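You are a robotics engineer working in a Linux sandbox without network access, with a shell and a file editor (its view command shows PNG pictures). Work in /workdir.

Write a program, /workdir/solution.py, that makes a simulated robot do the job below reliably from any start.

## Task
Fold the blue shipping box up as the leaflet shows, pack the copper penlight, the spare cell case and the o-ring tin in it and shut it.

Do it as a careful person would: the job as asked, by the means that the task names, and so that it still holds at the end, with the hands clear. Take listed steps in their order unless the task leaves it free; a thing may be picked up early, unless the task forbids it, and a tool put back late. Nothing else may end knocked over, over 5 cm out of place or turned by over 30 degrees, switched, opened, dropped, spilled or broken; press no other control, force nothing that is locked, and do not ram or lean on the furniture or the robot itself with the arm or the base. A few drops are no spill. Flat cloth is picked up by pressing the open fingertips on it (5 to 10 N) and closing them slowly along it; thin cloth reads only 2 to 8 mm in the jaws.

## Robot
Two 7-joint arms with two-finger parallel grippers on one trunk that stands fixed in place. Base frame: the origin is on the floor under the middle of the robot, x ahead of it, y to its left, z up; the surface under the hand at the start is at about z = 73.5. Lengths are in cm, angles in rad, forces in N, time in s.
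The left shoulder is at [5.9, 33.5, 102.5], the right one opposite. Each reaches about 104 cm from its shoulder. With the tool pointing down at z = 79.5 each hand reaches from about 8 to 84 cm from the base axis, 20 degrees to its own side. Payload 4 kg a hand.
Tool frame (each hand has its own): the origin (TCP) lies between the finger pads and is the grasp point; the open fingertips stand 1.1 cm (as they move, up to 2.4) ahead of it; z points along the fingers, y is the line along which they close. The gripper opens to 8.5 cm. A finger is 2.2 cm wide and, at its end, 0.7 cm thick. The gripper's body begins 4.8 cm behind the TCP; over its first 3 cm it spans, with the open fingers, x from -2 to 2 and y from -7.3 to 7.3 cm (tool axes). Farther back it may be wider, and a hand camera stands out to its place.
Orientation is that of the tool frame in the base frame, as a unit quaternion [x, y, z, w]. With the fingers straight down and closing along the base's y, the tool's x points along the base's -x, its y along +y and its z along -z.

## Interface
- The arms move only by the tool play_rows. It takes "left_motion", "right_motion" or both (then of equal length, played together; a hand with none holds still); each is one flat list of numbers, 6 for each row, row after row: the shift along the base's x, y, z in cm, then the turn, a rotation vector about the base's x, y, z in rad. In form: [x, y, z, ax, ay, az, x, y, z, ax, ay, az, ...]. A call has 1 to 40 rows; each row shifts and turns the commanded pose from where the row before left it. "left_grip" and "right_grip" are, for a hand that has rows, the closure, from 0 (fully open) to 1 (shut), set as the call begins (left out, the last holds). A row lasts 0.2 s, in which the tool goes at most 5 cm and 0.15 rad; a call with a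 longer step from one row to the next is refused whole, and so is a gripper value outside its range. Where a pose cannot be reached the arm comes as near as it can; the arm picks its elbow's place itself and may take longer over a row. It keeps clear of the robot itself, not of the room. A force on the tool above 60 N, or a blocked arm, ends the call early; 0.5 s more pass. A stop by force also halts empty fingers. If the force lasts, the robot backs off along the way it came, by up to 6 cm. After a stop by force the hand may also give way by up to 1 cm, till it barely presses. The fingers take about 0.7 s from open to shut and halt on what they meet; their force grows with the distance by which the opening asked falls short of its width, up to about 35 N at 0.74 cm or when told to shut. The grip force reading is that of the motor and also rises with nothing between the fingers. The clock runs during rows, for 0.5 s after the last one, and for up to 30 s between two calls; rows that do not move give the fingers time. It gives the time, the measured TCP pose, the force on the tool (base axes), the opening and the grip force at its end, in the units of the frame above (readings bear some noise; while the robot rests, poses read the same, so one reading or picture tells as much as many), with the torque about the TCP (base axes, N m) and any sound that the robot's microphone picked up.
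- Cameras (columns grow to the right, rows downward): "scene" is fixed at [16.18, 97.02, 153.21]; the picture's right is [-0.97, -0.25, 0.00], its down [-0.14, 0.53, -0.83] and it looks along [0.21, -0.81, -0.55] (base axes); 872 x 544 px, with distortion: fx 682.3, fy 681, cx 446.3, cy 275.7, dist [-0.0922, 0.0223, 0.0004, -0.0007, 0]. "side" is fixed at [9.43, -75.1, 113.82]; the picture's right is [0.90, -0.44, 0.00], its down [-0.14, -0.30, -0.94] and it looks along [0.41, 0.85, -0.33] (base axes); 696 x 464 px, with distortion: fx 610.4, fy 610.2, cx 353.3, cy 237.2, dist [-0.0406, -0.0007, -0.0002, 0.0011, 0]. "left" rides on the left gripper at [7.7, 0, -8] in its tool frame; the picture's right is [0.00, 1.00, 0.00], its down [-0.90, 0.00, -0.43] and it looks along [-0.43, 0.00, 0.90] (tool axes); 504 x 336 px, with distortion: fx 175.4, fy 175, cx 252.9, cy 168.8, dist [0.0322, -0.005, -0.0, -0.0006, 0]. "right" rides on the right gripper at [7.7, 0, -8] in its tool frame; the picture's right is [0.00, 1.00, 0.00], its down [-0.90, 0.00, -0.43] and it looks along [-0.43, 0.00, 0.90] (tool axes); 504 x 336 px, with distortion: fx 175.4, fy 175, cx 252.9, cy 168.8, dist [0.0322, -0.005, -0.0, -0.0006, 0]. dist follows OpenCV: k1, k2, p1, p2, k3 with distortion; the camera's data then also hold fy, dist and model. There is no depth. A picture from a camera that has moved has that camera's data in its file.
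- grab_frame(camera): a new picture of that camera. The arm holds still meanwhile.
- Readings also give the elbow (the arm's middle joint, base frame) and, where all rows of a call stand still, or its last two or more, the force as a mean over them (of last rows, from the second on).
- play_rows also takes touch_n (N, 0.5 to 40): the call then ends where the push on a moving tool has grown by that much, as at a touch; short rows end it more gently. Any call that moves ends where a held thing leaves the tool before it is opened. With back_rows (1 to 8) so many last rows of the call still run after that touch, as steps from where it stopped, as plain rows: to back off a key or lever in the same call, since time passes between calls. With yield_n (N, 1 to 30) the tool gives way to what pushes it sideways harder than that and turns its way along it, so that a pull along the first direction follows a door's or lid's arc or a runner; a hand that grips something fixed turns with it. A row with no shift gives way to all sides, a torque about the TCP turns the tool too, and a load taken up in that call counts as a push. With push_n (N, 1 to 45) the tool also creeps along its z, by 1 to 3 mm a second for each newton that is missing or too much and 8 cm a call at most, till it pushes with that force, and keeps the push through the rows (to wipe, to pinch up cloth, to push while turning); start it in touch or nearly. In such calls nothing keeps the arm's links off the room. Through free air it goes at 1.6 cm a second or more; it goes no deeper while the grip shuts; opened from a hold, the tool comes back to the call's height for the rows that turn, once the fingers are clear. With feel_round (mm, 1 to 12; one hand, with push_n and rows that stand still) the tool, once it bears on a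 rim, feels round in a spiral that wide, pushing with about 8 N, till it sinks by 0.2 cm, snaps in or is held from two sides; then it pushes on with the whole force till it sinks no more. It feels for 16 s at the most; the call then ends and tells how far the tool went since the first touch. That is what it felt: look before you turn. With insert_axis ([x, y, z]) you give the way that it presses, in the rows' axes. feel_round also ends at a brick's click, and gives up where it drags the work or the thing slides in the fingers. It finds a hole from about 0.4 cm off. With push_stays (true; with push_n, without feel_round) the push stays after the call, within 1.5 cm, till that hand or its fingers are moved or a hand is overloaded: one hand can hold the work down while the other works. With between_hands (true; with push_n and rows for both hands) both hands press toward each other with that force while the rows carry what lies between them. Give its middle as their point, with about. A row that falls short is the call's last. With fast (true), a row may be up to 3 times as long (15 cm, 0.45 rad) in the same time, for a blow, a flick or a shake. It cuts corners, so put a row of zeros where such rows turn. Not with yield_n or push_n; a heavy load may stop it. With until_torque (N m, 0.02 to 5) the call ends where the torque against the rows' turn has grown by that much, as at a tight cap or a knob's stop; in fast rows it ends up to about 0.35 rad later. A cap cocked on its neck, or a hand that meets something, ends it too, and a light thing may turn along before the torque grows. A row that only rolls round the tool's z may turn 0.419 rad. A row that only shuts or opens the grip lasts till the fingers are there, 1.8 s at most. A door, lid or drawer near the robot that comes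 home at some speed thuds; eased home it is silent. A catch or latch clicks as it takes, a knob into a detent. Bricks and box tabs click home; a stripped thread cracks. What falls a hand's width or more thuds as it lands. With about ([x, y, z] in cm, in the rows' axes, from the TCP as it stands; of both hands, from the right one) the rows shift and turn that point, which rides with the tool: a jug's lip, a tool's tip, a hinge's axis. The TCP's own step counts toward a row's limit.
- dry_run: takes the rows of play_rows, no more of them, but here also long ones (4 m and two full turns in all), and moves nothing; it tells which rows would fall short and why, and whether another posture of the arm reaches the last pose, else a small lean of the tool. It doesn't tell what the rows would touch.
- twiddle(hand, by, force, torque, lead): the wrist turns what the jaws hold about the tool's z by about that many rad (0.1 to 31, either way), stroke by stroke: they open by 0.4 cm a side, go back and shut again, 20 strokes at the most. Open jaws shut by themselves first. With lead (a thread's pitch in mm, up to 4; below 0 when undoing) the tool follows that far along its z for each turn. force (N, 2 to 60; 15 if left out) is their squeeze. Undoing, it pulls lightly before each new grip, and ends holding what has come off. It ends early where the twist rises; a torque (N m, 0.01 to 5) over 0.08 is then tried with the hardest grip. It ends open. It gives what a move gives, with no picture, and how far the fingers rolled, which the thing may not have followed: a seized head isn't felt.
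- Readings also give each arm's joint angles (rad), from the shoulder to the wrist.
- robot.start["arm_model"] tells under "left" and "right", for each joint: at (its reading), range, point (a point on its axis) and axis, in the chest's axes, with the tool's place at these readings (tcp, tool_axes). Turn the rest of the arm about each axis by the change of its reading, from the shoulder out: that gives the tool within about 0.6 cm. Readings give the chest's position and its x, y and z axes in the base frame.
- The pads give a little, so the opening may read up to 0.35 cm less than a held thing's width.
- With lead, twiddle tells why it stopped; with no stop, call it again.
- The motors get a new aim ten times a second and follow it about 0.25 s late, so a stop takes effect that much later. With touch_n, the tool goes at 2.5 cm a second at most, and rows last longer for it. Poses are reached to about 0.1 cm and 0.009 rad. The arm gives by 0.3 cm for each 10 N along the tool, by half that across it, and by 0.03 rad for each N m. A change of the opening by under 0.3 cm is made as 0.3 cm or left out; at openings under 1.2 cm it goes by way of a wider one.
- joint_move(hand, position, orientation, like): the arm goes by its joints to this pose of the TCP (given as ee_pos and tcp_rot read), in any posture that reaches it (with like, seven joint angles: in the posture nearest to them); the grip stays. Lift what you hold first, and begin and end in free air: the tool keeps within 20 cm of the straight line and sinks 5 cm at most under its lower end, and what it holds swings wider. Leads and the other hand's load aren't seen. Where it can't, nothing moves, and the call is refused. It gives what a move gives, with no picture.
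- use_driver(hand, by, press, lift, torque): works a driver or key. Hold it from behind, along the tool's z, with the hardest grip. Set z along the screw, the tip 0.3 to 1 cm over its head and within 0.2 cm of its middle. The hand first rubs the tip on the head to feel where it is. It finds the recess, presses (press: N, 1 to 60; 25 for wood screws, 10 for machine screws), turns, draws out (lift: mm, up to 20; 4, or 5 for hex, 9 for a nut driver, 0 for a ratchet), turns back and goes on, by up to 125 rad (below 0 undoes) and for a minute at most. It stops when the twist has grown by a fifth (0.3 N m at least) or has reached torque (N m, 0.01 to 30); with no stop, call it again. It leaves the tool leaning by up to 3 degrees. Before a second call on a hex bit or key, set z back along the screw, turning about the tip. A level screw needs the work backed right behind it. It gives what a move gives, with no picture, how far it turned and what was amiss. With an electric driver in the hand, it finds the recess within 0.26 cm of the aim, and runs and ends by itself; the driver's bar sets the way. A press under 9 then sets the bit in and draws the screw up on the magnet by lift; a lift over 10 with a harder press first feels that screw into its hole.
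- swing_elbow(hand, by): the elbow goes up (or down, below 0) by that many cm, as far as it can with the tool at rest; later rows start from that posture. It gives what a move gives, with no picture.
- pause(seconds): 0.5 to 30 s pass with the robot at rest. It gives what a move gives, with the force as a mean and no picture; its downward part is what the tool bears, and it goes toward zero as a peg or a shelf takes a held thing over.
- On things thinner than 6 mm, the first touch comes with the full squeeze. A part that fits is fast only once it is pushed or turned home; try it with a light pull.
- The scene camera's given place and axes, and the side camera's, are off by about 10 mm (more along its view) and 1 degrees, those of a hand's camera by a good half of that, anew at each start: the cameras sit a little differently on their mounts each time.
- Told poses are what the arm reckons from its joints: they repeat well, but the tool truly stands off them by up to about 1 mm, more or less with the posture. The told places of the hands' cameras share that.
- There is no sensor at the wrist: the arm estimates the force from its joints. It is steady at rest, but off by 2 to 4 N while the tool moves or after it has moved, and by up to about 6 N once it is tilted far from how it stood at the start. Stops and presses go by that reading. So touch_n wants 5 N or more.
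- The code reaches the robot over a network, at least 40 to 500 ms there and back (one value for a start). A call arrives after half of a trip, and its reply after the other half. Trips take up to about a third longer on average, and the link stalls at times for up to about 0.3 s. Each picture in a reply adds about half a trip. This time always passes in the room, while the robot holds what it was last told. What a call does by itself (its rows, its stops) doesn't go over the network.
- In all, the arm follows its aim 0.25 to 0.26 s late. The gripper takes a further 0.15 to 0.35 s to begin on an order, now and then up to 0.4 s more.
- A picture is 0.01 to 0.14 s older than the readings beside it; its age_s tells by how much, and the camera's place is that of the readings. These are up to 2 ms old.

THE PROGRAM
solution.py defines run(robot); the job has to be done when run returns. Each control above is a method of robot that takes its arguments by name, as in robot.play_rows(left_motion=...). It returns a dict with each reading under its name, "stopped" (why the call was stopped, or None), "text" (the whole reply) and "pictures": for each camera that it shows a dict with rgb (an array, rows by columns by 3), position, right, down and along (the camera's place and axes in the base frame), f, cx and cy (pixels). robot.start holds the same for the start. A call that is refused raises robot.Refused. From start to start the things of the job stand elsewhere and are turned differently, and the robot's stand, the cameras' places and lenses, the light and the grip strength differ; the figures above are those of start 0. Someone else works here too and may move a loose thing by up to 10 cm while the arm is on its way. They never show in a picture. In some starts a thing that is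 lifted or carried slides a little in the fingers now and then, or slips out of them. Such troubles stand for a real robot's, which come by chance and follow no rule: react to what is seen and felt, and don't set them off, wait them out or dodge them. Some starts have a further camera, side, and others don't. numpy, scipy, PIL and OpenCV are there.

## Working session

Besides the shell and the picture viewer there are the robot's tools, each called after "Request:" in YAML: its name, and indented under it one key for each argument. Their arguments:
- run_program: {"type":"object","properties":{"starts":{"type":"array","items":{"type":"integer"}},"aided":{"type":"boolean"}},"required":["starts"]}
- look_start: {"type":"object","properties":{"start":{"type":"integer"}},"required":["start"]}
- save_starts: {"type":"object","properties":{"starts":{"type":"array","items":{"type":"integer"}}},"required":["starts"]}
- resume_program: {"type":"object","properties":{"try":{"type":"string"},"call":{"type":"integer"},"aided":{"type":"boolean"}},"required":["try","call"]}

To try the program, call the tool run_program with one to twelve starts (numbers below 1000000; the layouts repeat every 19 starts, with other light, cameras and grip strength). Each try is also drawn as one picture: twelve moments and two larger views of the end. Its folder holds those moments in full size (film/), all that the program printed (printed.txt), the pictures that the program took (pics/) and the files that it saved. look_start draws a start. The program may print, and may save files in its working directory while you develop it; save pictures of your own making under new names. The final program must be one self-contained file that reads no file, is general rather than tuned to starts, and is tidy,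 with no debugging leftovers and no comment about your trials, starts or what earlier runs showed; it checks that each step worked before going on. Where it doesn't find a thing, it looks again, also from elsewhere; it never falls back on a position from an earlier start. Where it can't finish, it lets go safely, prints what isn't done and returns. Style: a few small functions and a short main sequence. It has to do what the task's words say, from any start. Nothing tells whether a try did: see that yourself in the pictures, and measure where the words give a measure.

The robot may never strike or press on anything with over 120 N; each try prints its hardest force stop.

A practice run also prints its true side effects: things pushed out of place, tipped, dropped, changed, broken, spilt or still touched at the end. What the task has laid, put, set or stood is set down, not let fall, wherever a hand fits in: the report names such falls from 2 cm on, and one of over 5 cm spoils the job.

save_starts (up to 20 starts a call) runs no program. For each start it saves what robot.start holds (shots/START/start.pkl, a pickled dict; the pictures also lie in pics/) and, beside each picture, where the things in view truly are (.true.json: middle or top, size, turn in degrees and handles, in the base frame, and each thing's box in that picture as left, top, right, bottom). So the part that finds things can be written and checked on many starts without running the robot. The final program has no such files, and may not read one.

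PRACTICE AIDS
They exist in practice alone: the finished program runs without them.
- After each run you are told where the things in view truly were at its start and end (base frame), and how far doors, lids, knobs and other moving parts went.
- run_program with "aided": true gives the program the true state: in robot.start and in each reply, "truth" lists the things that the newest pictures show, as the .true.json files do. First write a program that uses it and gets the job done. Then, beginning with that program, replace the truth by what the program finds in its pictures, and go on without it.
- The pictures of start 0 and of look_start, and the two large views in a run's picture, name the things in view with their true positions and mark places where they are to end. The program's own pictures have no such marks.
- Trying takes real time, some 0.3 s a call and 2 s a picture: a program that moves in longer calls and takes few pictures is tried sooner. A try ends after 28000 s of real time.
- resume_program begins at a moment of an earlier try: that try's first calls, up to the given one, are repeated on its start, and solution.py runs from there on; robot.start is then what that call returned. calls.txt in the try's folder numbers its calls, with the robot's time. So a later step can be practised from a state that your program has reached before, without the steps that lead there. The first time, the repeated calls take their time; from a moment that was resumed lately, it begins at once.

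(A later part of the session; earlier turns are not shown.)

Request:
run_program:
  starts: [228,229,230,232,234,235]

```text
start 228: the program ran to its end; ended at 846 s after 353 calls; force stops 0; side effects: none; picture: runs/086_start228/film.png
truly, at the start (base frame, cm): blue shipping box middle [45.1, 3.5, 73.6], turned -109.0 degrees; copper penlight middle [46.0, 21.4, 74.5], turned 96.0 degrees; blue shipping box inside top [45.3, 3.5, 73.8], turned -109.0 degrees; spare cell case middle [56.2, -19.9, 74.4], turned 113.0 degrees; o-ring tin middle [32.2, -21.8, 74.4], turned 18.0 degrees; blue shipping box right back ear middle [49.4, -10.2, 73.6], turned to 0.0 degrees (shut 90.0, open 0.0); blue shipping box right lid wing middle [57.7, -11.9, 73.6], turned to 0.0 degrees (shut 90.0, open 0.0); yellow fuse middle [50.5, 34.5, 75.6], turned -90.0 degrees; blue shipping box left side middle [48.9, 14.5, 73.6], turned to 0.0 degrees (shut 90.0, open 0.0); blue shipping box right side middle [41.4, -7.4, 73.6], turned to 0.0 degrees (shut 90.0, open 0.0); blue shipping box left front ear middle [40.6, 17.3, 73.6], turned to -0.0 degrees (shut 90.0, open 0.0); burnt board middle [55.5, -36.5, 74.9], turned -90.0 degrees; fuse stand middle [50.5, 34.5, 74.2], turned -90.0 degrees; pack cell middle [37.6, 35.8, 77.1], turned -90.0 degrees; blue shipping box left back ear middle [57.0, 11.7, 73.6], turned to 0.0 degrees (shut 90.0, open 0.0); ribbed parts rest middle [45.0, -36.5, 74.1], turned -90.0 degrees
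truly, at the end (base frame, cm): blue shipping box middle [43.8, 9.7, 73.6], turned -179.0 degrees; copper penlight middle [41.9, 6.0, 74.8], turned 95.0 degrees; blue shipping box inside top [43.8, 9.5, 73.8], turned -179.0 degrees; spare cell case middle [40.3, 10.9, 74.7], turned 91.0 degrees; o-ring tin middle [48.7, 10.3, 74.7], turned -10.0 degrees; blue shipping box wall top middle [43.7, 15.5, 78.5], turned to 88.6 degrees (shut 90.0, open 0.0); blue shipping box lid middle [43.9, 9.0, 78.3], turned to 94.1 degrees (shut 90.0, open 0.0); blue shipping box lid flap middle [43.7, 14.7, 76.2], turned to 85.6 degrees (shut 90.0, open 0.0); blue shipping box inner wall middle [43.7, 15.2, 76.1], turned to 90.6 degrees (shut 90.0, open 0.0); blue shipping box front wall middle [43.7, 15.9, 76.1], turned to 89.4 degrees (shut 90.0, open 0.0); blue shipping box left front ear middle [50.0, 15.7, 76.1], turned to 89.6 degrees (shut 90.0, open 0.0); blue shipping box right front ear middle [37.5, 15.4, 76.1], turned to 89.6 degrees (shut 90.0, open 0.0); blue shipping box left lid wing middle [52.4, 9.4, 76.5], turned to 93.9 degrees (shut 90.0, open 0.0); blue shipping box right lid wing middle [35.3, 9.0, 76.5], turned to 94.8 degrees (shut 90.0, open 0.0); blue shipping box left side middle [53.0, 9.9, 76.1], turned to 89.6 degrees (shut 90.0, open 0.0); blue shipping box right side middle [34.7, 9.5, 76.1], turned to 89.6 degrees (shut 90.0, open 0.0)
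truly, parts that move: blue shipping box right back ear turns from 90 (shut) to 0 (open) degrees: 0 at the start, -14.4 to 159.1 on the way, 90 at the end; blue shipping box right lid wing turns from 90 (shut) to 0 (open) degrees: 0 at the start, 0 to 167.8 on the way, 94.8 at the end; blue shipping box left side turns from 90 (shut) to 0 (open) degrees: 0 at the start, 0 to 142.7 on the way, 89.6 at the end; blue shipping box right side turns from 90 (shut) to 0 (open) degrees: 0 at the start, 0 to 141.4 on the way, 89.6 at the end; blue shipping box left front ear turns from 90 (shut) to 0 (open) degrees: -0 at the start, -18.6 to 157.4 on the way, 89.6 at the end; blue shipping box left back ear turns from 90 (shut) to 0 (open) degrees: 0 at the start, -18.6 to 156.4 on the way, 85.1 at the end; blue shipping box front wall turns from 90 (shut) to 0 (open) degrees: -0 at the start, -0.1 to 92.3 on the way, 89.4 at the end; blue shipping box wall top turns from 90 (shut) to 0 (open) degrees: -0 at the start, -0 to 91 on the way, 88.6 at the end

start 229: the program ran to its end; ended at 906 s after 351 calls; force stops 0; side effects: none; picture: runs/086_start229/film.png
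truly, at the start (base frame, cm): blue shipping box middle [40.0, 2.0, 73.6], turned -66.0 degrees; copper penlight middle [50.3, 24.7, 74.5], turned -78.0 degrees; blue shipping box inside top [40.1, 2.1, 73.8], turned -66.0 degrees; spare cell case middle [54.3, -20.0, 74.4], turned -41.0 degrees; o-ring tin middle [34.1, -19.3, 74.4], turned 94.0 degrees; burnt board middle [50.5, -31.5, 74.9], turned -90.0 degrees; ribbed parts rest middle [40.0, -31.5, 74.1], turned -90.0 degrees; lamp thumb nut middle [41.5, -45.0, 82.3], turned -90.0 degrees; blue shipping box right side middle [44.6, -8.6, 73.6], turned to 0.0 degrees (shut 90.0, open 0.0); blue shipping box right front ear middle [36.6, -12.1, 73.6], turned to -0.0 degrees (shut 90.0, open 0.0); blue shipping box right back ear middle [52.4, -5.1, 73.6], turned to 0.0 degrees (shut 90.0, open 0.0); blue shipping box left back ear middle [43.1, 16.0, 73.6], turned to 0.0 degrees (shut 90.0, open 0.0); blue shipping box back wall middle [47.8, 5.5, 73.6], turned to -0.0 degrees (shut 90.0, open 0.0); blue shipping box left side middle [35.3, 12.6, 73.6], turned to 0.0 degrees (shut 90.0, open 0.0); blue shipping box left lid wing middle [51.2, 18.4, 73.6], turned to 0.0 degrees (shut 90.0, open 0.0); blue shipping box lid middle [55.2, 8.7, 73.6], turned to -0.0 degrees (shut 90.0, open 0.0)
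truly, at the end (base frame, cm): blue shipping box middle [41.7, -6.6, 73.6], turned -1.0 degrees; copper penlight middle [40.4, -2.8, 74.8], turned -97.0 degrees; blue shipping box inside top [41.7, -6.4, 73.8], turned -1.0 degrees; spare cell case middle [38.3, -7.8, 74.7], turned -90.0 degrees; o-ring tin middle [46.7, -7.0, 74.7], turned 19.0 degrees; blue shipping box wall top middle [41.7, -12.5, 78.5], turned to 88.2 degrees (shut 90.0, open 0.0); blue shipping box lid middle [41.7, -5.9, 78.3], turned to 94.4 degrees (shut 90.0, open 0.0); blue shipping box inner wall middle [41.7, -12.1, 76.1], turned to 91.0 degrees (shut 90.0, open 0.0); blue shipping box lid flap middle [41.7, -11.6, 76.1], turned to 85.2 degrees (shut 90.0, open 0.0); blue shipping box front wall middle [41.7, -12.8, 76.1], turned to 89.4 degrees (shut 90.0, open 0.0); blue shipping box left front ear middle [35.4, -12.4, 76.1], turned to 89.6 degrees (shut 90.0, open 0.0); blue shipping box right front ear middle [47.9, -12.5, 76.1], turned to 89.6 degrees (shut 90.0, open 0.0); blue shipping box left lid wing middle [33.1, -6.0, 76.5], turned to 92.7 degrees (shut 90.0, open 0.0); blue shipping box right lid wing middle [50.3, -6.2, 76.5], turned to 93.4 degrees (shut 90.0, open 0.0); blue shipping box left side middle [32.6, -6.5, 76.1], turned to 89.7 degrees (shut 90.0, open 0.0); blue shipping box right side middle [50.9, -6.7, 76.1], turned to 89.6 degrees (shut 90.0, open 0.0)
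truly, parts that move: blue shipping box right side turns from 90 (shut) to 0 (open) degrees: 0 at the start, 0 to 142.9 on the way, 89.6 at the end; blue shipping box right front ear turns from 90 (shut) to 0 (open) degrees: -0 at the start, -19.1 to 160.4 on the way, 89.6 at the end; blue shipping box right back ear turns from 90 (shut) to 0 (open) degrees: 0 at the start, -19 to 157.5 on the way, 86 at the end; blue shipping box left back ear turns from 90 (shut) to 0 (open) degrees: 0 at the start, -19 to 157.9 on the way, 90 at the end; blue shipping box back wall turns from 90 (shut) to 0 (open) degrees: -0 at the start, -0.6 to 90.5 on the way, 87.5 at the end; blue shipping box left side turns from 90 (shut) to 0 (open) degrees: 0 at the start, 0 to 142.9 on the way, 89.7 at the end; blue shipping box left lid wing turns from 90 (shut) to 0 (open) degrees: 0 at the start, 0 to 163.8 on the way, 92.7 at the end; blue shipping box lid turns from 90 (shut) to 0 (open) degrees: -0 at the start, -0.3 to 94.4 on the way, 94.4 at the end

start 230: the program ran to its end; ended at 871 s after 335 calls; force stops 0; side effects: none; picture: runs/086_start230/film.png
truly, at the start (base frame, cm): blue shipping box middle [45.0, 3.7, 73.6], turned -72.0 degrees; copper penlight middle [53.7, 27.1, 74.5], turned -29.0 degrees; blue shipping box inside top [45.1, 3.8, 73.8], turned -72.0 degrees; spare cell case middle [52.5, -16.0, 74.4], turned -167.0 degrees; o-ring tin middle [31.8, -19.7, 74.4], turned 166.0 degrees; burnt board middle [55.5, -31.5, 74.9], turned -90.0 degrees; ribbed parts rest middle [45.0, -31.5, 74.1], turned -90.0 degrees; lamp thumb nut middle [46.5, -45.0, 82.3], turned -90.0 degrees; blue shipping box right side middle [48.6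, -7.3, 73.6], turned to 0.0 degrees (shut 90.0, open 0.0); blue shipping box right front ear middle [40.2, -10.0, 73.6], turned to -0.0 degrees (shut 90.0, open 0.0); blue shipping box left side middle [41.4, 14.7, 73.6], turned to 0.0 degrees (shut 90.0, open 0.0); blue shipping box right back ear middle [56.7, -4.6, 73.6], turned to 0.0 degrees (shut 90.0, open 0.0); front frame middle [46.5, -50.0, 81.1], turned -90.0 degrees; blue shipping box left back ear middle [49.5, 17.3, 73.6], turned to 0.0 degrees (shut 90.0, open 0.0); cover pane middle [46.5, -50.0, 80.4], turned -90.0 degrees; blue shipping box left front ear middle [33.1, 12.0, 73.6], turned to -0.0 degrees (shut 90.0, open 0.0)
truly, at the end (base frame, cm): blue shipping box middle [43.7, -6.0, 73.6], turned -1.0 degrees; copper penlight middle [42.1, -2.2, 74.8], turned 83.0 degrees; blue shipping box inside top [43.7, -5.8, 73.8], turned -1.0 degrees; spare cell case middle [40.1, -7.1, 74.7], turned 89.0 degrees; o-ring tin middle [48.4, -6.3, 74.7], turned 136.0 degrees; blue shipping box wall top middle [43.7, -11.8, 78.5], turned to 88.0 degrees (shut 90.0, open 0.0); blue shipping box lid middle [43.7, -5.3, 78.2], turned to 94.9 degrees (shut 90.0, open 0.0); blue shipping box inner wall middle [43.7, -11.4, 76.1], turned to 91.2 degrees (shut 90.0, open 0.0); blue shipping box front wall middle [43.7, -12.2, 76.1], turned to 89.4 degrees (shut 90.0, open 0.0); blue shipping box lid flap middle [43.7, -11.0, 76.0], turned to 84.7 degrees (shut 90.0, open 0.0); blue shipping box left front ear middle [37.4, -11.8, 76.1], turned to 89.6 degrees (shut 90.0, open 0.0); blue shipping box right front ear middle [49.9, -11.9, 76.1], turned to 89.6 degrees (shut 90.0, open 0.0); blue shipping box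 left lid wing middle [35.1, -5.4, 76.4], turned to 92.5 degrees (shut 90.0, open 0.0); blue shipping box right lid wing middle [52.4, -5.6, 76.4], turned to 92.3 degrees (shut 90.0, open 0.0); blue shipping box left side middle [34.6, -5.9, 76.1], turned to 89.8 degrees (shut 90.0, open 0.0); blue shipping box right side middle [52.9, -6.1, 76.1], turned to 89.9 degrees (shut 90.0, open 0.0)
truly, parts that move: blue shipping box right side turns from 90 (shut) to 0 (open) degrees: 0 at the start, 0 to 143.1 on the way, 89.9 at the end; blue shipping box right front ear turns from 90 (shut) to 0 (open) degrees: -0 at the start, -19.5 to 157 on the way, 89.6 at the end; blue shipping box left side turns from 90 (shut) to 0 (open) degrees: 0 at the start, 0 to 142.6 on the way, 89.8 at the end; blue shipping box right back ear turns from 90 (shut) to 0 (open) degrees: 0 at the start, -19.5 to 157.7 on the way, 85.9 at the end; blue shipping box left back ear turns from 90 (shut) to 0 (open) degrees: 0 at the start, -18.1 to 156.9 on the way, 90 at the end; blue shipping box left front ear turns from 90 (shut) to 0 (open) degrees: -0 at the start, -18.2 to 160.5 on the way, 89.6 at the end; blue shipping box front wall turns from 90 (shut) to 0 (open) degrees: -0 at the start, -0.1 to 91.8 on the way, 89.4 at the end; blue shipping box wall top turns from 90 (shut) to 0 (open) degrees: -0 at the start, -0 to 90.6 on the way, 88 at the end

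start 232: the program ran to its end; ended at 867 s after 364 calls; force stops 0; side effects: none; picture: runs/086_start232/film.png
truly, at the start (base frame, cm): blue shipping box middle [46.2, 1.9, 73.6], turned -94.0 degrees; copper penlight middle [34.2, 19.3, 74.5], turned -62.0 degrees; blue shipping box inside top [46.4, 1.9, 73.8], turned -94.0 degrees; spare cell case middle [56.2, -22.8, 74.4], turned -79.0 degrees; o-ring tin middle [38.6, -18.1, 74.4], turned 132.0 degrees; blue shipping box right back ear middle [53.9, -10.2, 73.6], turned to 0.0 degrees (shut 90.0, open 0.0); blue shipping box right side middle [45.4, -9.6, 73.6], turned to 0.0 degrees (shut 90.0, open 0.0); blue shipping box right lid wing middle [62.3, -9.7, 73.6], turned to 0.0 degrees (shut 90.0, open 0.0); burnt board middle [55.5, -36.5, 74.9], turned -90.0 degrees; blue shipping box right front ear middle [36.7, -9.0, 73.6], turned to -0.0 degrees (shut 90.0, open 0.0); ribbed parts rest middle [45.0, -36.5, 74.1], turned -90.0 degrees; blue shipping box back wall middle [54.7, 1.3, 73.6], turned to -0.0 degrees (shut 90.0, open 0.0); blue shipping box lid middle [62.8, 0.7, 73.6], turned to -0.0 degrees (shut 90.0, open 0.0); lamp thumb nut middle [46.5, -50.0, 82.3], turned -90.0 degrees; blue shipping box front wall middle [37.6, 2.5, 73.6], turned to -0.0 degrees (shut 90.0, open 0.0); blue shipping box left front ear middle [38.3, 14.0, 73.6], turned to -0.0 degrees (shut 90.0, open 0.0)
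truly, at the end (base frame, cm): blue shipping box middle [43.7, 9.0, 73.6], turned -178.0 degrees; copper penlight middle [42.2, 5.2, 74.8], turned -85.0 degrees; blue shipping box inside top [43.7, 8.8, 73.8], turned -178.0 degrees; spare cell case middle [40.3, 10.2, 74.7], turned -88.0 degrees; o-ring tin middle [48.5, 9.6, 74.7], turned 101.0 degrees; blue shipping box wall top middle [43.6, 14.8, 78.5], turned to 88.1 degrees (shut 90.0, open 0.0); blue shipping box lid middle [43.8, 8.3, 78.3], turned to 94.4 degrees (shut 90.0, open 0.0); blue shipping box lid flap middle [43.6, 14.0, 76.1], turned to 85.3 degrees (shut 90.0, open 0.0); blue shipping box inner wall middle [43.6, 14.4, 76.1], turned to 91.0 degrees (shut 90.0, open 0.0); blue shipping box front wall middle [43.5, 15.1, 76.1], turned to 89.4 degrees (shut 90.0, open 0.0); blue shipping box left front ear middle [49.8, 15.0, 76.1], turned to 89.6 degrees (shut 90.0, open 0.0); blue shipping box right front ear middle [37.3, 14.6, 76.1], turned to 89.6 degrees (shut 90.0, open 0.0); blue shipping box left lid wing middle [52.3, 8.8, 76.5], turned to 93.4 degrees (shut 90.0, open 0.0); blue shipping box right lid wing middle [35.1, 8.2, 76.5], turned to 92.1 degrees (shut 90.0, open 0.0); blue shipping box left side middle [52.9, 9.3, 76.1], turned to 89.7 degrees (shut 90.0, open 0.0); blue shipping box right side middle [34.6, 8.7, 76.1], turned to 89.6 degrees (shut 90.0, open 0.0)
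truly, parts that move: blue shipping box right back ear turns from 90 (shut) to 0 (open) degrees: 0 at the start, -14.1 to 159.5 on the way, 90 at the end; blue shipping box right side turns from 90 (shut) to 0 (open) degrees: 0 at the start, 0 to 141.3 on the way, 89.6 at the end; blue shipping box right lid wing turns from 90 (shut) to 0 (open) degrees: 0 at the start, 0 to 163.4 on the way, 92.1 at the end; blue shipping box right front ear turns from 90 (shut) to 0 (open) degrees: -0 at the start, -14.1 to 161.5 on the way, 89.6 at the end; blue shipping box back wall turns from 90 (shut) to 0 (open) degrees: -0 at the start, -0.8 to 90.5 on the way, 87.5 at the end; blue shipping box lid turns from 90 (shut) to 0 (open) degrees: -0 at the start, -0.1 to 94.4 on the way, 94.4 at the end; blue shipping box front wall turns from 90 (shut) to 0 (open) degrees: -0 at the start, -0.2 to 92.6 on the way, 89.4 at the end; blue shipping box left front ear turns from 90 (shut) to 0 (open) degrees: -0 at the start, -19.6 to 157.6 on the way, 89.6 at the end

start 234: the program ran to its end; ended at 940 s after 338 calls; force stops 0; side effects: none; picture: runs/086_start234/film.png
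truly, at the start (base frame, cm): blue shipping box middle [50.8, 3.2, 73.6], turned -123.0 degrees; copper penlight middle [56.7, 22.6, 74.5], turned 31.0 degrees; blue shipping box inside top [51.0, 3.1, 73.8], turned -123.0 degrees; spare cell case middle [55.0, -21.2, 74.4], turned 101.0 degrees; o-ring tin middle [69.7, -28.1, 74.4], turned 164.0 degrees; lamp thumb nut middle [51.5, -50.0, 82.3], turned -90.0 degrees; ribbed parts rest middle [50.0, -36.5, 74.1], turned -90.0 degrees; burnt board middle [60.5, -36.5, 74.9], turned -90.0 degrees; blue shipping box right back ear middle [51.7, -11.1, 73.6], turned to 0.0 degrees (shut 90.0, open 0.0); blue shipping box right lid wing middle [59.3, -14.7, 73.6], turned to 0.0 degrees (shut 90.0, open 0.0); pack cell middle [42.6, 35.8, 77.1], turned -90.0 degrees; pack cell middle [38.4, 35.8, 77.1], turned -90.0 degrees; blue shipping box left front ear middle [49.7, 17.7, 73.6], turned to -0.0 degrees (shut 90.0, open 0.0); front frame middle [51.5, -55.0, 81.1], turned -90.0 degrees; blue shipping box inner wall middle [39.0, 10.8, 73.6], turned to -0.0 degrees (shut 90.0, open 0.0); cover pane middle [51.5, -55.0, 80.4], turned -90.0 degrees
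truly, at the end (base frame, cm): blue shipping box middle [45.3, 10.0, 73.6], turned -179.0 degrees; copper penlight middle [43.5, 6.3, 74.8], turned 96.0 degrees; blue shipping box inside top [45.3, 9.8, 73.8], turned -179.0 degrees; spare cell case middle [41.7, 11.2, 74.7], turned 90.0 degrees; o-ring tin middle [50.2, 10.6, 74.7], turned 14.0 degrees; blue shipping box wall top middle [45.2, 15.9, 78.5], turned to 88.4 degrees (shut 90.0, open 0.0); blue shipping box lid middle [45.3, 9.3, 78.2], turned to 94.7 degrees (shut 90.0, open 0.0); blue shipping box inner wall middle [45.2, 15.5, 76.1], turned to 90.7 degrees (shut 90.0, open 0.0); blue shipping box front wall middle [45.2, 16.2, 76.1], turned to 89.4 degrees (shut 90.0, open 0.0); blue shipping box lid flap middle [45.2, 15.0, 76.0], turned to 84.9 degrees (shut 90.0, open 0.0); blue shipping box left front ear middle [51.4, 15.9, 76.1], turned to 89.6 degrees (shut 90.0, open 0.0); blue shipping box right front ear middle [39.0, 15.8, 76.1], turned to 89.6 degrees (shut 90.0, open 0.0); blue shipping box right lid wing middle [36.7, 9.4, 76.5], turned to 95.4 degrees (shut 90.0, open 0.0); blue shipping box left lid wing middle [53.9, 9.6, 76.5], turned to 93.4 degrees (shut 90.0, open 0.0); blue shipping box left side middle [54.4, 10.1, 76.1], turned to 89.9 degrees (shut 90.0, open 0.0); blue shipping box right side middle [36.1, 9.9, 76.1], turned to 90.0 degrees (shut 90.0, open 0.0)
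truly, parts that move: blue shipping box right back ear turns from 90 (shut) to 0 (open) degrees: 0 at the start, -19.6 to 157.3 on the way, 86.3 at the end; blue shipping box right lid wing turns from 90 (shut) to 0 (open) degrees: 0 at the start, 0 to 167.8 on the way, 95.4 at the end; blue shipping box left front ear turns from 90 (shut) to 0 (open) degrees: -0 at the start, -18.5 to 158.4 on the way, 89.6 at the end; blue shipping box inner wall turns from 90 (shut) to 0 (open) degrees: -0 at the start, -0 to 137.6 on the way, 90.7 at the end; blue shipping box wall top turns from 90 (shut) to 0 (open) degrees: -0 at the start, -0 to 91.1 on the way, 88.4 at the end; blue shipping box front wall turns from 90 (shut) to 0 (open) degrees: -0 at the start, -0 to 92 on the way, 89.4 at the end; blue shipping box right front ear turns from 90 (shut) to 0 (open) degrees: -0 at the start, -19.6 to 159 on the way, 89.6 at the end; blue shipping box right side turns from 90 (shut) to 0 (open) degrees: 0 at the start, 0 to 143.1 on the way, 90 at the end

start 235: the program ran to its end; ended at 948 s after 351 calls; force stops 0; side effects: none; picture: runs/086_start235/film.png
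truly, at the start (base frame, cm): blue shipping box middle [44.4, -1.7, 73.6], turned -91.0 degrees; copper penlight middle [54.6, 16.9, 74.5], turned 6.0 degrees; blue shipping box inside top [44.5, -1.7, 73.8], turned -91.0 degrees; spare cell case middle [58.6, -24.8, 74.4], turned -50.0 degrees; o-ring tin middle [32.0, -28.5, 74.4], turned -46.0 degrees; burnt board middle [55.5, -41.5, 74.9], turned -90.0 degrees; ribbed parts rest middle [45.0, -41.5, 74.1], turned -90.0 degrees; lamp thumb nut middle [46.5, -55.0, 82.3], turned -90.0 degrees; yellow fuse middle [50.5, 29.5, 75.6], turned -90.0 degrees; blue shipping box left back ear middle [53.1, 9.7, 73.6], turned to 0.0 degrees (shut 90.0, open 0.0); blue shipping box left side middle [44.6, 9.9, 73.6], turned to 0.0 degrees (shut 90.0, open 0.0); front frame middle [46.5, -60.0, 81.1], turned -90.0 degrees; cover pane middle [46.5, -60.0, 80.4], turned -90.0 degrees; fuse stand middle [50.5, 29.5, 74.2], turned -90.0 degrees; blue shipping box left lid wing middle [61.5, 8.4, 73.6], turned to 0.0 degrees (shut 90.0, open 0.0); blue shipping box right back ear middle [52.6, -13.4, 73.6], turned to 0.0 degrees (shut 90.0, open 0.0)
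truly, at the end (base frame, cm): blue shipping box middle [43.5, 4.5, 73.6], turned -179.0 degrees; copper penlight middle [41.7, 0.8, 74.8], turned 94.0 degrees; blue shipping box inside top [43.5, 4.4, 73.8], turned -179.0 degrees; spare cell case middle [40.1, 5.7, 74.7], turned -89.0 degrees; o-ring tin middle [48.4, 5.1, 74.7], turned -75.0 degrees; blue shipping box wall top middle [43.5, 10.4, 78.5], turned to 87.6 degrees (shut 90.0, open 0.0); blue shipping box lid middle [43.5, 3.8, 78.2], turned to 95.2 degrees (shut 90.0, open 0.0); blue shipping box inner wall middle [43.5, 10.0, 76.1], turned to 91.5 degrees (shut 90.0, open 0.0); blue shipping box front wall middle [43.4, 10.7, 76.1], turned to 89.4 degrees (shut 90.0, open 0.0); blue shipping box lid flap middle [43.5, 9.6, 75.9], turned to 84.4 degrees (shut 90.0, open 0.0); blue shipping box left front ear middle [49.7, 10.5, 76.1], turned to 89.6 degrees (shut 90.0, open 0.0); blue shipping box right front ear middle [37.2, 10.3, 76.1], turned to 89.6 degrees (shut 90.0, open 0.0); blue shipping box right lid wing middle [35.0, 3.9, 76.4], turned to 95.5 degrees (shut 90.0, open 0.0); blue shipping box left lid wing middle [52.1, 4.1, 76.4], turned to 94.0 degrees (shut 90.0, open 0.0); blue shipping box left side middle [52.7, 4.7, 76.1], turned to 89.9 degrees (shut 90.0, open 0.0); blue shipping box right side middle [34.4, 4.4, 76.1], turned to 89.9 degrees (shut 90.0, open 0.0)
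truly, parts that move: blue shipping box left back ear turns from 90 (shut) to 0 (open) degrees: 0 at the start, -18 to 159.2 on the way, 86.8 at the end; blue shipping box left side turns from 90 (shut) to 0 (open) degrees: 0 at the start, 0 to 142.5 on the way, 89.9 at the end; blue shipping box left lid wing turns from 90 (shut) to 0 (open) degrees: 0 at the start, 0 to 166.9 on the way, 94 at the end; blue shipping box right back ear turns from 90 (shut) to 0 (open) degrees: 0 at the start, -19.1 to 158.2 on the way, 90 at the end; blue shipping box left front ear turns from 90 (shut) to 0 (open) degrees: -0 at the start, -18.1 to 157.8 on the way, 89.6 at the end; blue shipping box right side turns from 90 (shut) to 0 (open) degrees: 0 at the start, 0 to 142.9 on the way, 89.9 at the end; blue shipping box right front ear turns from 90 (shut) to 0 (open) degrees: -0 at the start, -19.2 to 159 on the way, 89.6 at the end; blue shipping box front wall turns from 90 (shut) to 0 (open) degrees: -0 at the start, -0.1 to 92.1 on the way, 89.4 at the end
```

```bash
cd /workdir && sed -n 520,860p solution.py
```

```text
def search_blank(views):
    """The flat blank's rough pose, wherever it lies on the table."""
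    seen = vote(views, lambda view: view.blue) - vote(views, lambda view: ~view.blue)
    centre, found = np.array(GRID.shape[:2]) // 2, []
    for heading in range(0, 360, 4):
        card = footprint(card_points([*GRID[tuple(centre)], heading], {}))
        pattern = 2.0 * card - (clearance(~card) < 1.5)
        score = cv2.filter2D(seen[::2, ::2], -1, pattern[::2, ::2], borderType=cv2.BORDER_CONSTANT)
        found.append((score.max(), *GRID[::2, ::2].reshape(-1, 2)[score.argmax()], heading))
    return np.array(max(found)[1:])


def free_table(views, bodies):
    """The stretch of bare table on which the bodies lie, with their own places counted as bare."""
    share = np.maximum(vote(views, plain), clearance(~footprint(bodies)) < 2)
    taken = ndimage.binary_propagation(ndimage.binary_opening(share < 0.4), mask=share < 0.9)
    labels = ndimage.label(~bridged(taken, 4))[0]
    return labels == np.median(labels[footprint(bodies[:1])])


# ---------------------------------------------------------------- looking

def survey(rig):
    """Find the blank, true up both hand cameras on its outline, and map the things and the free table."""
    def shape(values):
        rig.arms[0].mount[:], rig.arms[1].mount[:] = values[3:9], values[9:]
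        return card_points(values[:3], {})

    for across in (-3, 15, -20):
        rig.set_frame((46, across, 90), 1)
        for arm in rig.arms:
            rig.place_arm(arm, P(arm.side * 17, 6, 29, 90))
        views = rig.look()
        for x, y, z, roll in ((17, 0, 19, 90), (14, -8, 29, 180)):
            rig.hover({arm: P(arm.side * x, y, z, 90 + arm.side * roll) for arm in rig.arms}, z)
            views += rig.look()
        values, met = fit_outline(views, shape, np.r_[search_blank(views), [0] * 12], [10, 10, 30] + [1] * 12)
        if met > 0.8:
            break
        shape(np.zeros(15))
    else:
        raise Failed('the flat box was not found')
    card = shape(values)
    rig.set_frame(values[:3], 1 if sin(values[2]) > 0 else -1)
    for thing in THINGS:
        seek(rig, thing, views)
    rig.free = free_table(views, card + [thing_points(*item) for item in rig.places.items()])


def observe(rig, *arms):
    """Take pictures and follow any thing that has been moved."""
    views = rig.look(*arms)
    for thing, before in rig.places.items():
        place = find_thing(views, thing, tolerance=0.14)
        doubt = 2 * min(view.slant(before) for view in views) ** 2
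        if place is not None and doubt < np.hypot(*(place - before)[:2]) < 13:
            rig.places[thing] = place
    return views


def stand_back(rig):
    """Lift both hands to where their cameras overlook the card."""
    rig.move({arm: [arm.raised(20), rig.above(rig.middle() + [0, 15 * arm.side], 20, arm.at[3])] for arm in rig.arms})


def locate(rig, views, folds):
    """Fit the card's pose and the angles of some folds; tells whether its outline was met."""
    rigid = LOCKED_WALL if rig.locked() else {}
    rig.angles.update(rigid)
    names = [name for name in rig.angles if name not in rigid and (name != 'lid' or name in folds)]
    start = [*rig.pose, *map(rig.angles.get, names)]
    values, met = fit_outline(views, lambda v: rig.card(v[:3], zip(names, v[3:])), start, [3, 3, 9] + [5] * len(names))
    if met > 0.7:
        rig.set_frame(values[:3])
        rig.angles.update((name, angle) for name, angle in zip(names, values[3:]) if name in (*folds, 'flap'))
    return met > 0.7


def inspect(rig, expected):
    """Stand back and measure the card, trying all angles for the folds that were expected to change."""
    def match(**trial):
        card = rig.card(**trial)
        return sum(view.match(card) for view in views)

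    def merit(angles):
        return match(changes=zip(expected, angles)) - np.abs(np.subtract(angles, [*expected.values()])).sum() / 3

    def measure():
        rig.angles.update(zip(expected, max(product(*(range(0, top + 21, 6) for top in expected.values())), key=merit)))
        return locate(rig, views, expected)

    for again in range(3):
        stand_back(rig)
        if again or 'lid' in rig.angles | expected:
            rig.hover({arm: P(*arm.at[:3], rig.ahead()) for arm in rig.arms}, 26 + 2 * again)
        views = observe(rig)
        before = rig.pose
        if measure() and (all(np.abs(rig.pose - before) < (1, 1, 4)) or measure()):
            return
        rig.angles.update(expected)
        rig.set_frame(fmin(lambda pose: -match(pose=pose), rig.pose, xtol=0.2, ftol=50, disp=False,
                           initial_simplex=rig.pose + np.eye(4, 3) * [5, 5, 15]))
    raise Failed('the box does not look as it should')


def make_room(rig, arm, spot):
    """Send the other hand well to its own side of a place where this one is to work."""
    idle = rig.other(arm)
    if (idle.aim[0][1] - spot[1]) * idle.side < 25:
        idle.move(idle.raised(20), rig.above((44, spot[1] + 28 * idle.side), 22, idle.at[3]))


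def overlook(rig, spot):
    """Bring a hand's camera high over a place on the table and look."""
    arm = rig.arms[int(spot[1] < 0)]
    make_room(rig, arm, spot)
    arm.set_fingers(6.5)
    rig.hover({arm: rig.above((spot[0] - 3, spot[1]), 25, rig.ahead())}, 25)
    return rig.look(arm)


def seek(rig, thing, views):
    """Find a thing in the views, or else look for it where it last was and all over the table."""
    place = find_thing(views, thing)
    for spot in (rig.places.get(thing, rig.middle()), *product((44, 32, 56), (18, -18))):
        if place is None:
            place = find_thing(overlook(rig, spot), thing)
    if place is None:
        raise Failed(f'the {thing.name} was not found')
    rig.places[thing] = place


def check_place(rig, arm):
    """See from above that the card is still where it was."""
    view, card = observe(rig, arm)[0], rig.card()
    points = np.vstack(card)[view.outline(card)]
    off = np.abs(view.misses(points)) * np.linalg.norm(points - view.data['position'], axis=1) / view.data['f'] > 0.7
    if off.sum() > 0.4 * off.size + 10:
        raise Failed('the box has moved')


# ---------------------------------------------------------------- handling the things

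def others(rig, thing):
    return [thing_points(other, place) for other, place in rig.places.items() if other is not thing]


def grasp_pose(rig, arm, thing, bay=None):
    """A grip across the thing's middle, with fingers and camera away from what stands near.
    In a bay, the thing may be turned any way that fits it."""
    def crowding(free, probes, need):
        points = np.array([tcp + rotation.apply(probes) for tcp, rotation in map(arm.to_base, poses)])
        room = sample(clearance(free) - clearance(~free), (points[..., 1::-1] - GRID[0, 0, ::-1]) / CELL)
        return np.maximum(need - room, 0).sum(1)

    place = rig.places[thing]
    along = rig.mirror * (place[2] - rig.pose[2])
    bearings = along + np.arange(0, 360, 180 if bay is None and thing.length > thing.width else 15)
    poses = [rig.above(place, GRIP_HEIGHT, bearing) for bearing in bearings]
    twist = np.abs(wrap(bearings - arm.middle()))
    cost = twist / 60 + 100 * (twist > 150)
    cost += crowding(rig.free & ~footprint(others(rig, thing) + standing(rig.card())),
                     [(0, 4, 0), (0, -4, 0), (0, 6.5, 0), (0, -6.5, 0), (9, 0, 0)], 2)
    if bay is not None:
        cost += 4 * crowding(bay, [(*corner, 0) for corner in thing_points(thing, np.zeros(3))], 0.5)
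    return poses[cost.argmin()]


def holds(arm, thing):
    return abs(arm.read('width') - thing.width) < 0.8


def let_go(arm, width):
    arm.move(width=width, wait=4)
    arm.move(arm.raised(12))


def lower(arm, height):
    """Go down to a height, or till the fingers or what they hold rest on something; gives the way left."""
    with suppress(Failed):
        arm.move(at_height(arm.at, height + 0.7), step=0.5, touch_n=9)
        arm.move(at_height(arm.at, height), step=0.3)
    return arm.at[2] - height


def pick_up(rig, thing):
    """Come over a thing till it is seen under the hand, and take it; gives the arm."""
    for _ in range(6):
        place, boxed = rig.places[thing], in_tray(rig, thing, margin=1.5)
        arm = max(rig.arms, key=lambda arm: (arm.reaches(place), arm.side * (place[1] - rig.middle()[1])))
        make_room(rig, arm, place)
        pose, opening = grasp_pose(rig, arm, thing), thing.width + (0.9 if boxed else 2.2)
        rig.hover({arm: pose}, 20)
        arm.approach(at_height(pose, 9), width=opening)
        seek(rig, thing, observe(rig, arm))
        pose = grasp_pose(rig, arm, thing)
        if np.hypot(*(pose - arm.at)[:2]) > 2 or arm.at[2] > 10:
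            continue
        pose[3] = arm.at[3] + (wrap(pose[3] - arm.at[3], 180) if thing.length > thing.width else 0)
        arm.move(at_height(pose, 5.5))
        if lower(arm, GRIP_HEIGHT + CARD * boxed) < 0.6 + 2 * boxed:
            arm.move(width=thing.width, grip=1, wait=4)
            arm.move(arm.raised(arm.at[2] + 1.5))
            if holds(arm, thing):
                return arm
        let_go(arm, opening)
    raise Failed(f'the {thing.name} could not be picked up')


def carry(rig, arm, thing, path, boxed=False):
    """Take the held thing along a path and set it down at its end; if that is barred, it is put back."""
    def check_grip():
        if not holds(arm, thing):
            raise Failed(f'the {thing.name} slipped out')

    done = [arm.raised(path[0][2])]
    try:
        for pose in path:
            arm.approach(done[-1], pose)
            done.append(pose)
            check_grip()
        if boxed:
            check_place(rig, arm)
        gap = lower(arm, GRIP_HEIGHT + CARD * boxed - 0.15)
        check_grip()
        if gap > 1.6:
            raise Failed(f'the place for the {thing.name} is not free')
    except Failed:
        if holds(arm, thing):
            arm.move(*reversed(done))
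            lower(arm, GRIP_HEIGHT - 0.15)
        raise
    finally:
        let_go(arm, thing.width + 0.9)
        rig.places[thing][:2] = arm.aim[0][:2]
        seek(rig, thing, rig.look(arm))


# ---------------------------------------------------------------- arranging the table

def sideways_path(rig):
    """The card's poses on its way to lie across the robot's front, amid the free table."""
    sweepable = rig.free | (np.cumsum(rig.free, axis=0) == 0) & rig.free.any(0)
    score = (10 * np.minimum(clearance(sweepable), 24) + 5 * np.minimum(clearance(rig.free), 16.5)
             + ndimage.distance_transform_edt(sweepable, (1.5 * CELL, CELL)) - 0.3 * np.abs(GRID[..., 0] - 44))
    start = np.r_[rig.middle(), rig.pose[2]]
    centred = np.r_[GRID.reshape(-1, 2)[np.where(rig.free, score, 0).argmax()], start[2]]
    turned = centred + [0, 0, wrap(90 * rig.mirror - start[2])]
    path = np.vstack([np.linspace(a, b, int(np.linalg.norm((b - a) / [1.2, 1.2, 4.5])) + 2)[1:]
                      for a, b in ((start, centred), (centred, turned))])
    return path - rig.offset() * np.c_[cos(path[:, 2]), sin(path[:, 2]), 0 * path[:, 2]]


def work_area(rig):
    """Where the card will sweep and where the fingers work round it."""
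    def lane(pose, xs, ys):
        return np.array([(x, y) for x in xs for y in ys]) @ axes(pose[2], rig.mirror)[:2, :2].T + pose[:2]

    path = sideways_path(rig)
    swept = footprint([points for pose in [rig.pose, *path] for points in rig.card(pose)])
    middle = rig.offset()
    lanes = [lane(path[-1], (middle + 5, middle + 10), (-17, 17)), lane(path[-1], (middle, middle + 21), (-4, 4))]
    if not rig.locked():
        lanes += [lane(rig.pose, (-4, 4), (-18, 0)), lane(path[-1], (-13, 13), (-18, 18)), lane(path[-1], (-21, 0), (-6, 6))]
    return (clearance(~swept) < 1.2) | footprint(lanes)


def in_the_way(rig):
    area = clearance(work_area(rig)) > 0.8
    return [thing for thing in THINGS if (footprint([thing_points(thing, rig.places[thing])]) & area).any()
            and not in_tray(rig, thing, margin=1.5)]


def put_aside(rig, thing):
    """Set a thing down on the nearest roomy place outside the work area."""
    bay = rig.free & ~work_area(rig) & (clearance(~footprint(others(rig, thing))) > 2)
    arm = pick_up(rig, thing)
    score = np.minimum(clearance(bay), thing.length / 2 + 2.5) - 0.03 * np.linalg.norm(GRID - rig.places[thing][:2], axis=2)
    spot = GRID.reshape(-1, 2)[(score + 9 * arm.reaches(GRID)).argmax()]
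    make_room(rig, arm, spot)
    rig.places[thing][:2] = spot
    carry(rig, arm, thing, [at_height(grasp_pose(rig, arm, thing, bay), GRIP_HEIGHT + 3)])


def side_arm(rig, s):
    """The arm that works on a side wall."""
    return rig.front if (cos(rig.pose[2]) > -0.15) == (s == FAR) else rig.back


def slide_card(rig, path):
    """Take the card by its standing side and slide it through a row of poses."""
    def grip(z):
        return P(0, -9.3, z, 0 if arm is rig.front else 180)

    arm = side_arm(rig, FAR)
    make_room(rig, arm, path[-1])
    rig.hover({arm: grip(7)}, 10)
    arm.approach(grip(7), width=4.5)
    check_place(rig, arm)
    arm.move(grip(2.2))
    arm.move(width=CARD, grip=1, wait=4)
    plan = []
    for pose in path:
        rig.set_frame(pose)
        plan.append(arm.to_base(grip(2.35)))
    try:
        rig.play({arm: plan})
    finally:
        rig.set_frame(rig.pose)
        let_go(arm, 4.5)


def arrange(rig):
    """Keep the work area clear, and the card, once it has a side to be taken by, in the middle of it."""
    for _ in range(9):
        things, path = in_the_way(rig), sideways_path(rig)
        if things:
            put_aside(rig, things[0])
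        elif len(path) > 5 and rig.angles.get(('side', FAR), 0) > 60 and 'lid' not in rig.angles:
            slide_card(rig, path)
            inspect(rig, {})
        else:
            return
    raise Failed('there is no room to work')


# ---------------------------------------------------------------- folding

def pressing(x, y, camera, lean, top=CARD):
    """The shut fingers on the card, leaning away from the other hand."""
    return P(x, y, top, camera, lean, (FINGER * cos(camera), FINGER * sin(camera)))


def sunk(rig, arm, pose, depth):
    """The aim that presses straight down at a pose, given that a pressing arm shoves away from its shoulder."""
    return pose + depth * P(*0.3 * unit((rig.to_work(arm.shoulder) - pose[:3])[:2]), -1, 0)


def begin(rig, arm, start, press, depth=1.7):
    """See from above that the card is still in place; then one hand goes to its start and the other holds the card."""
```

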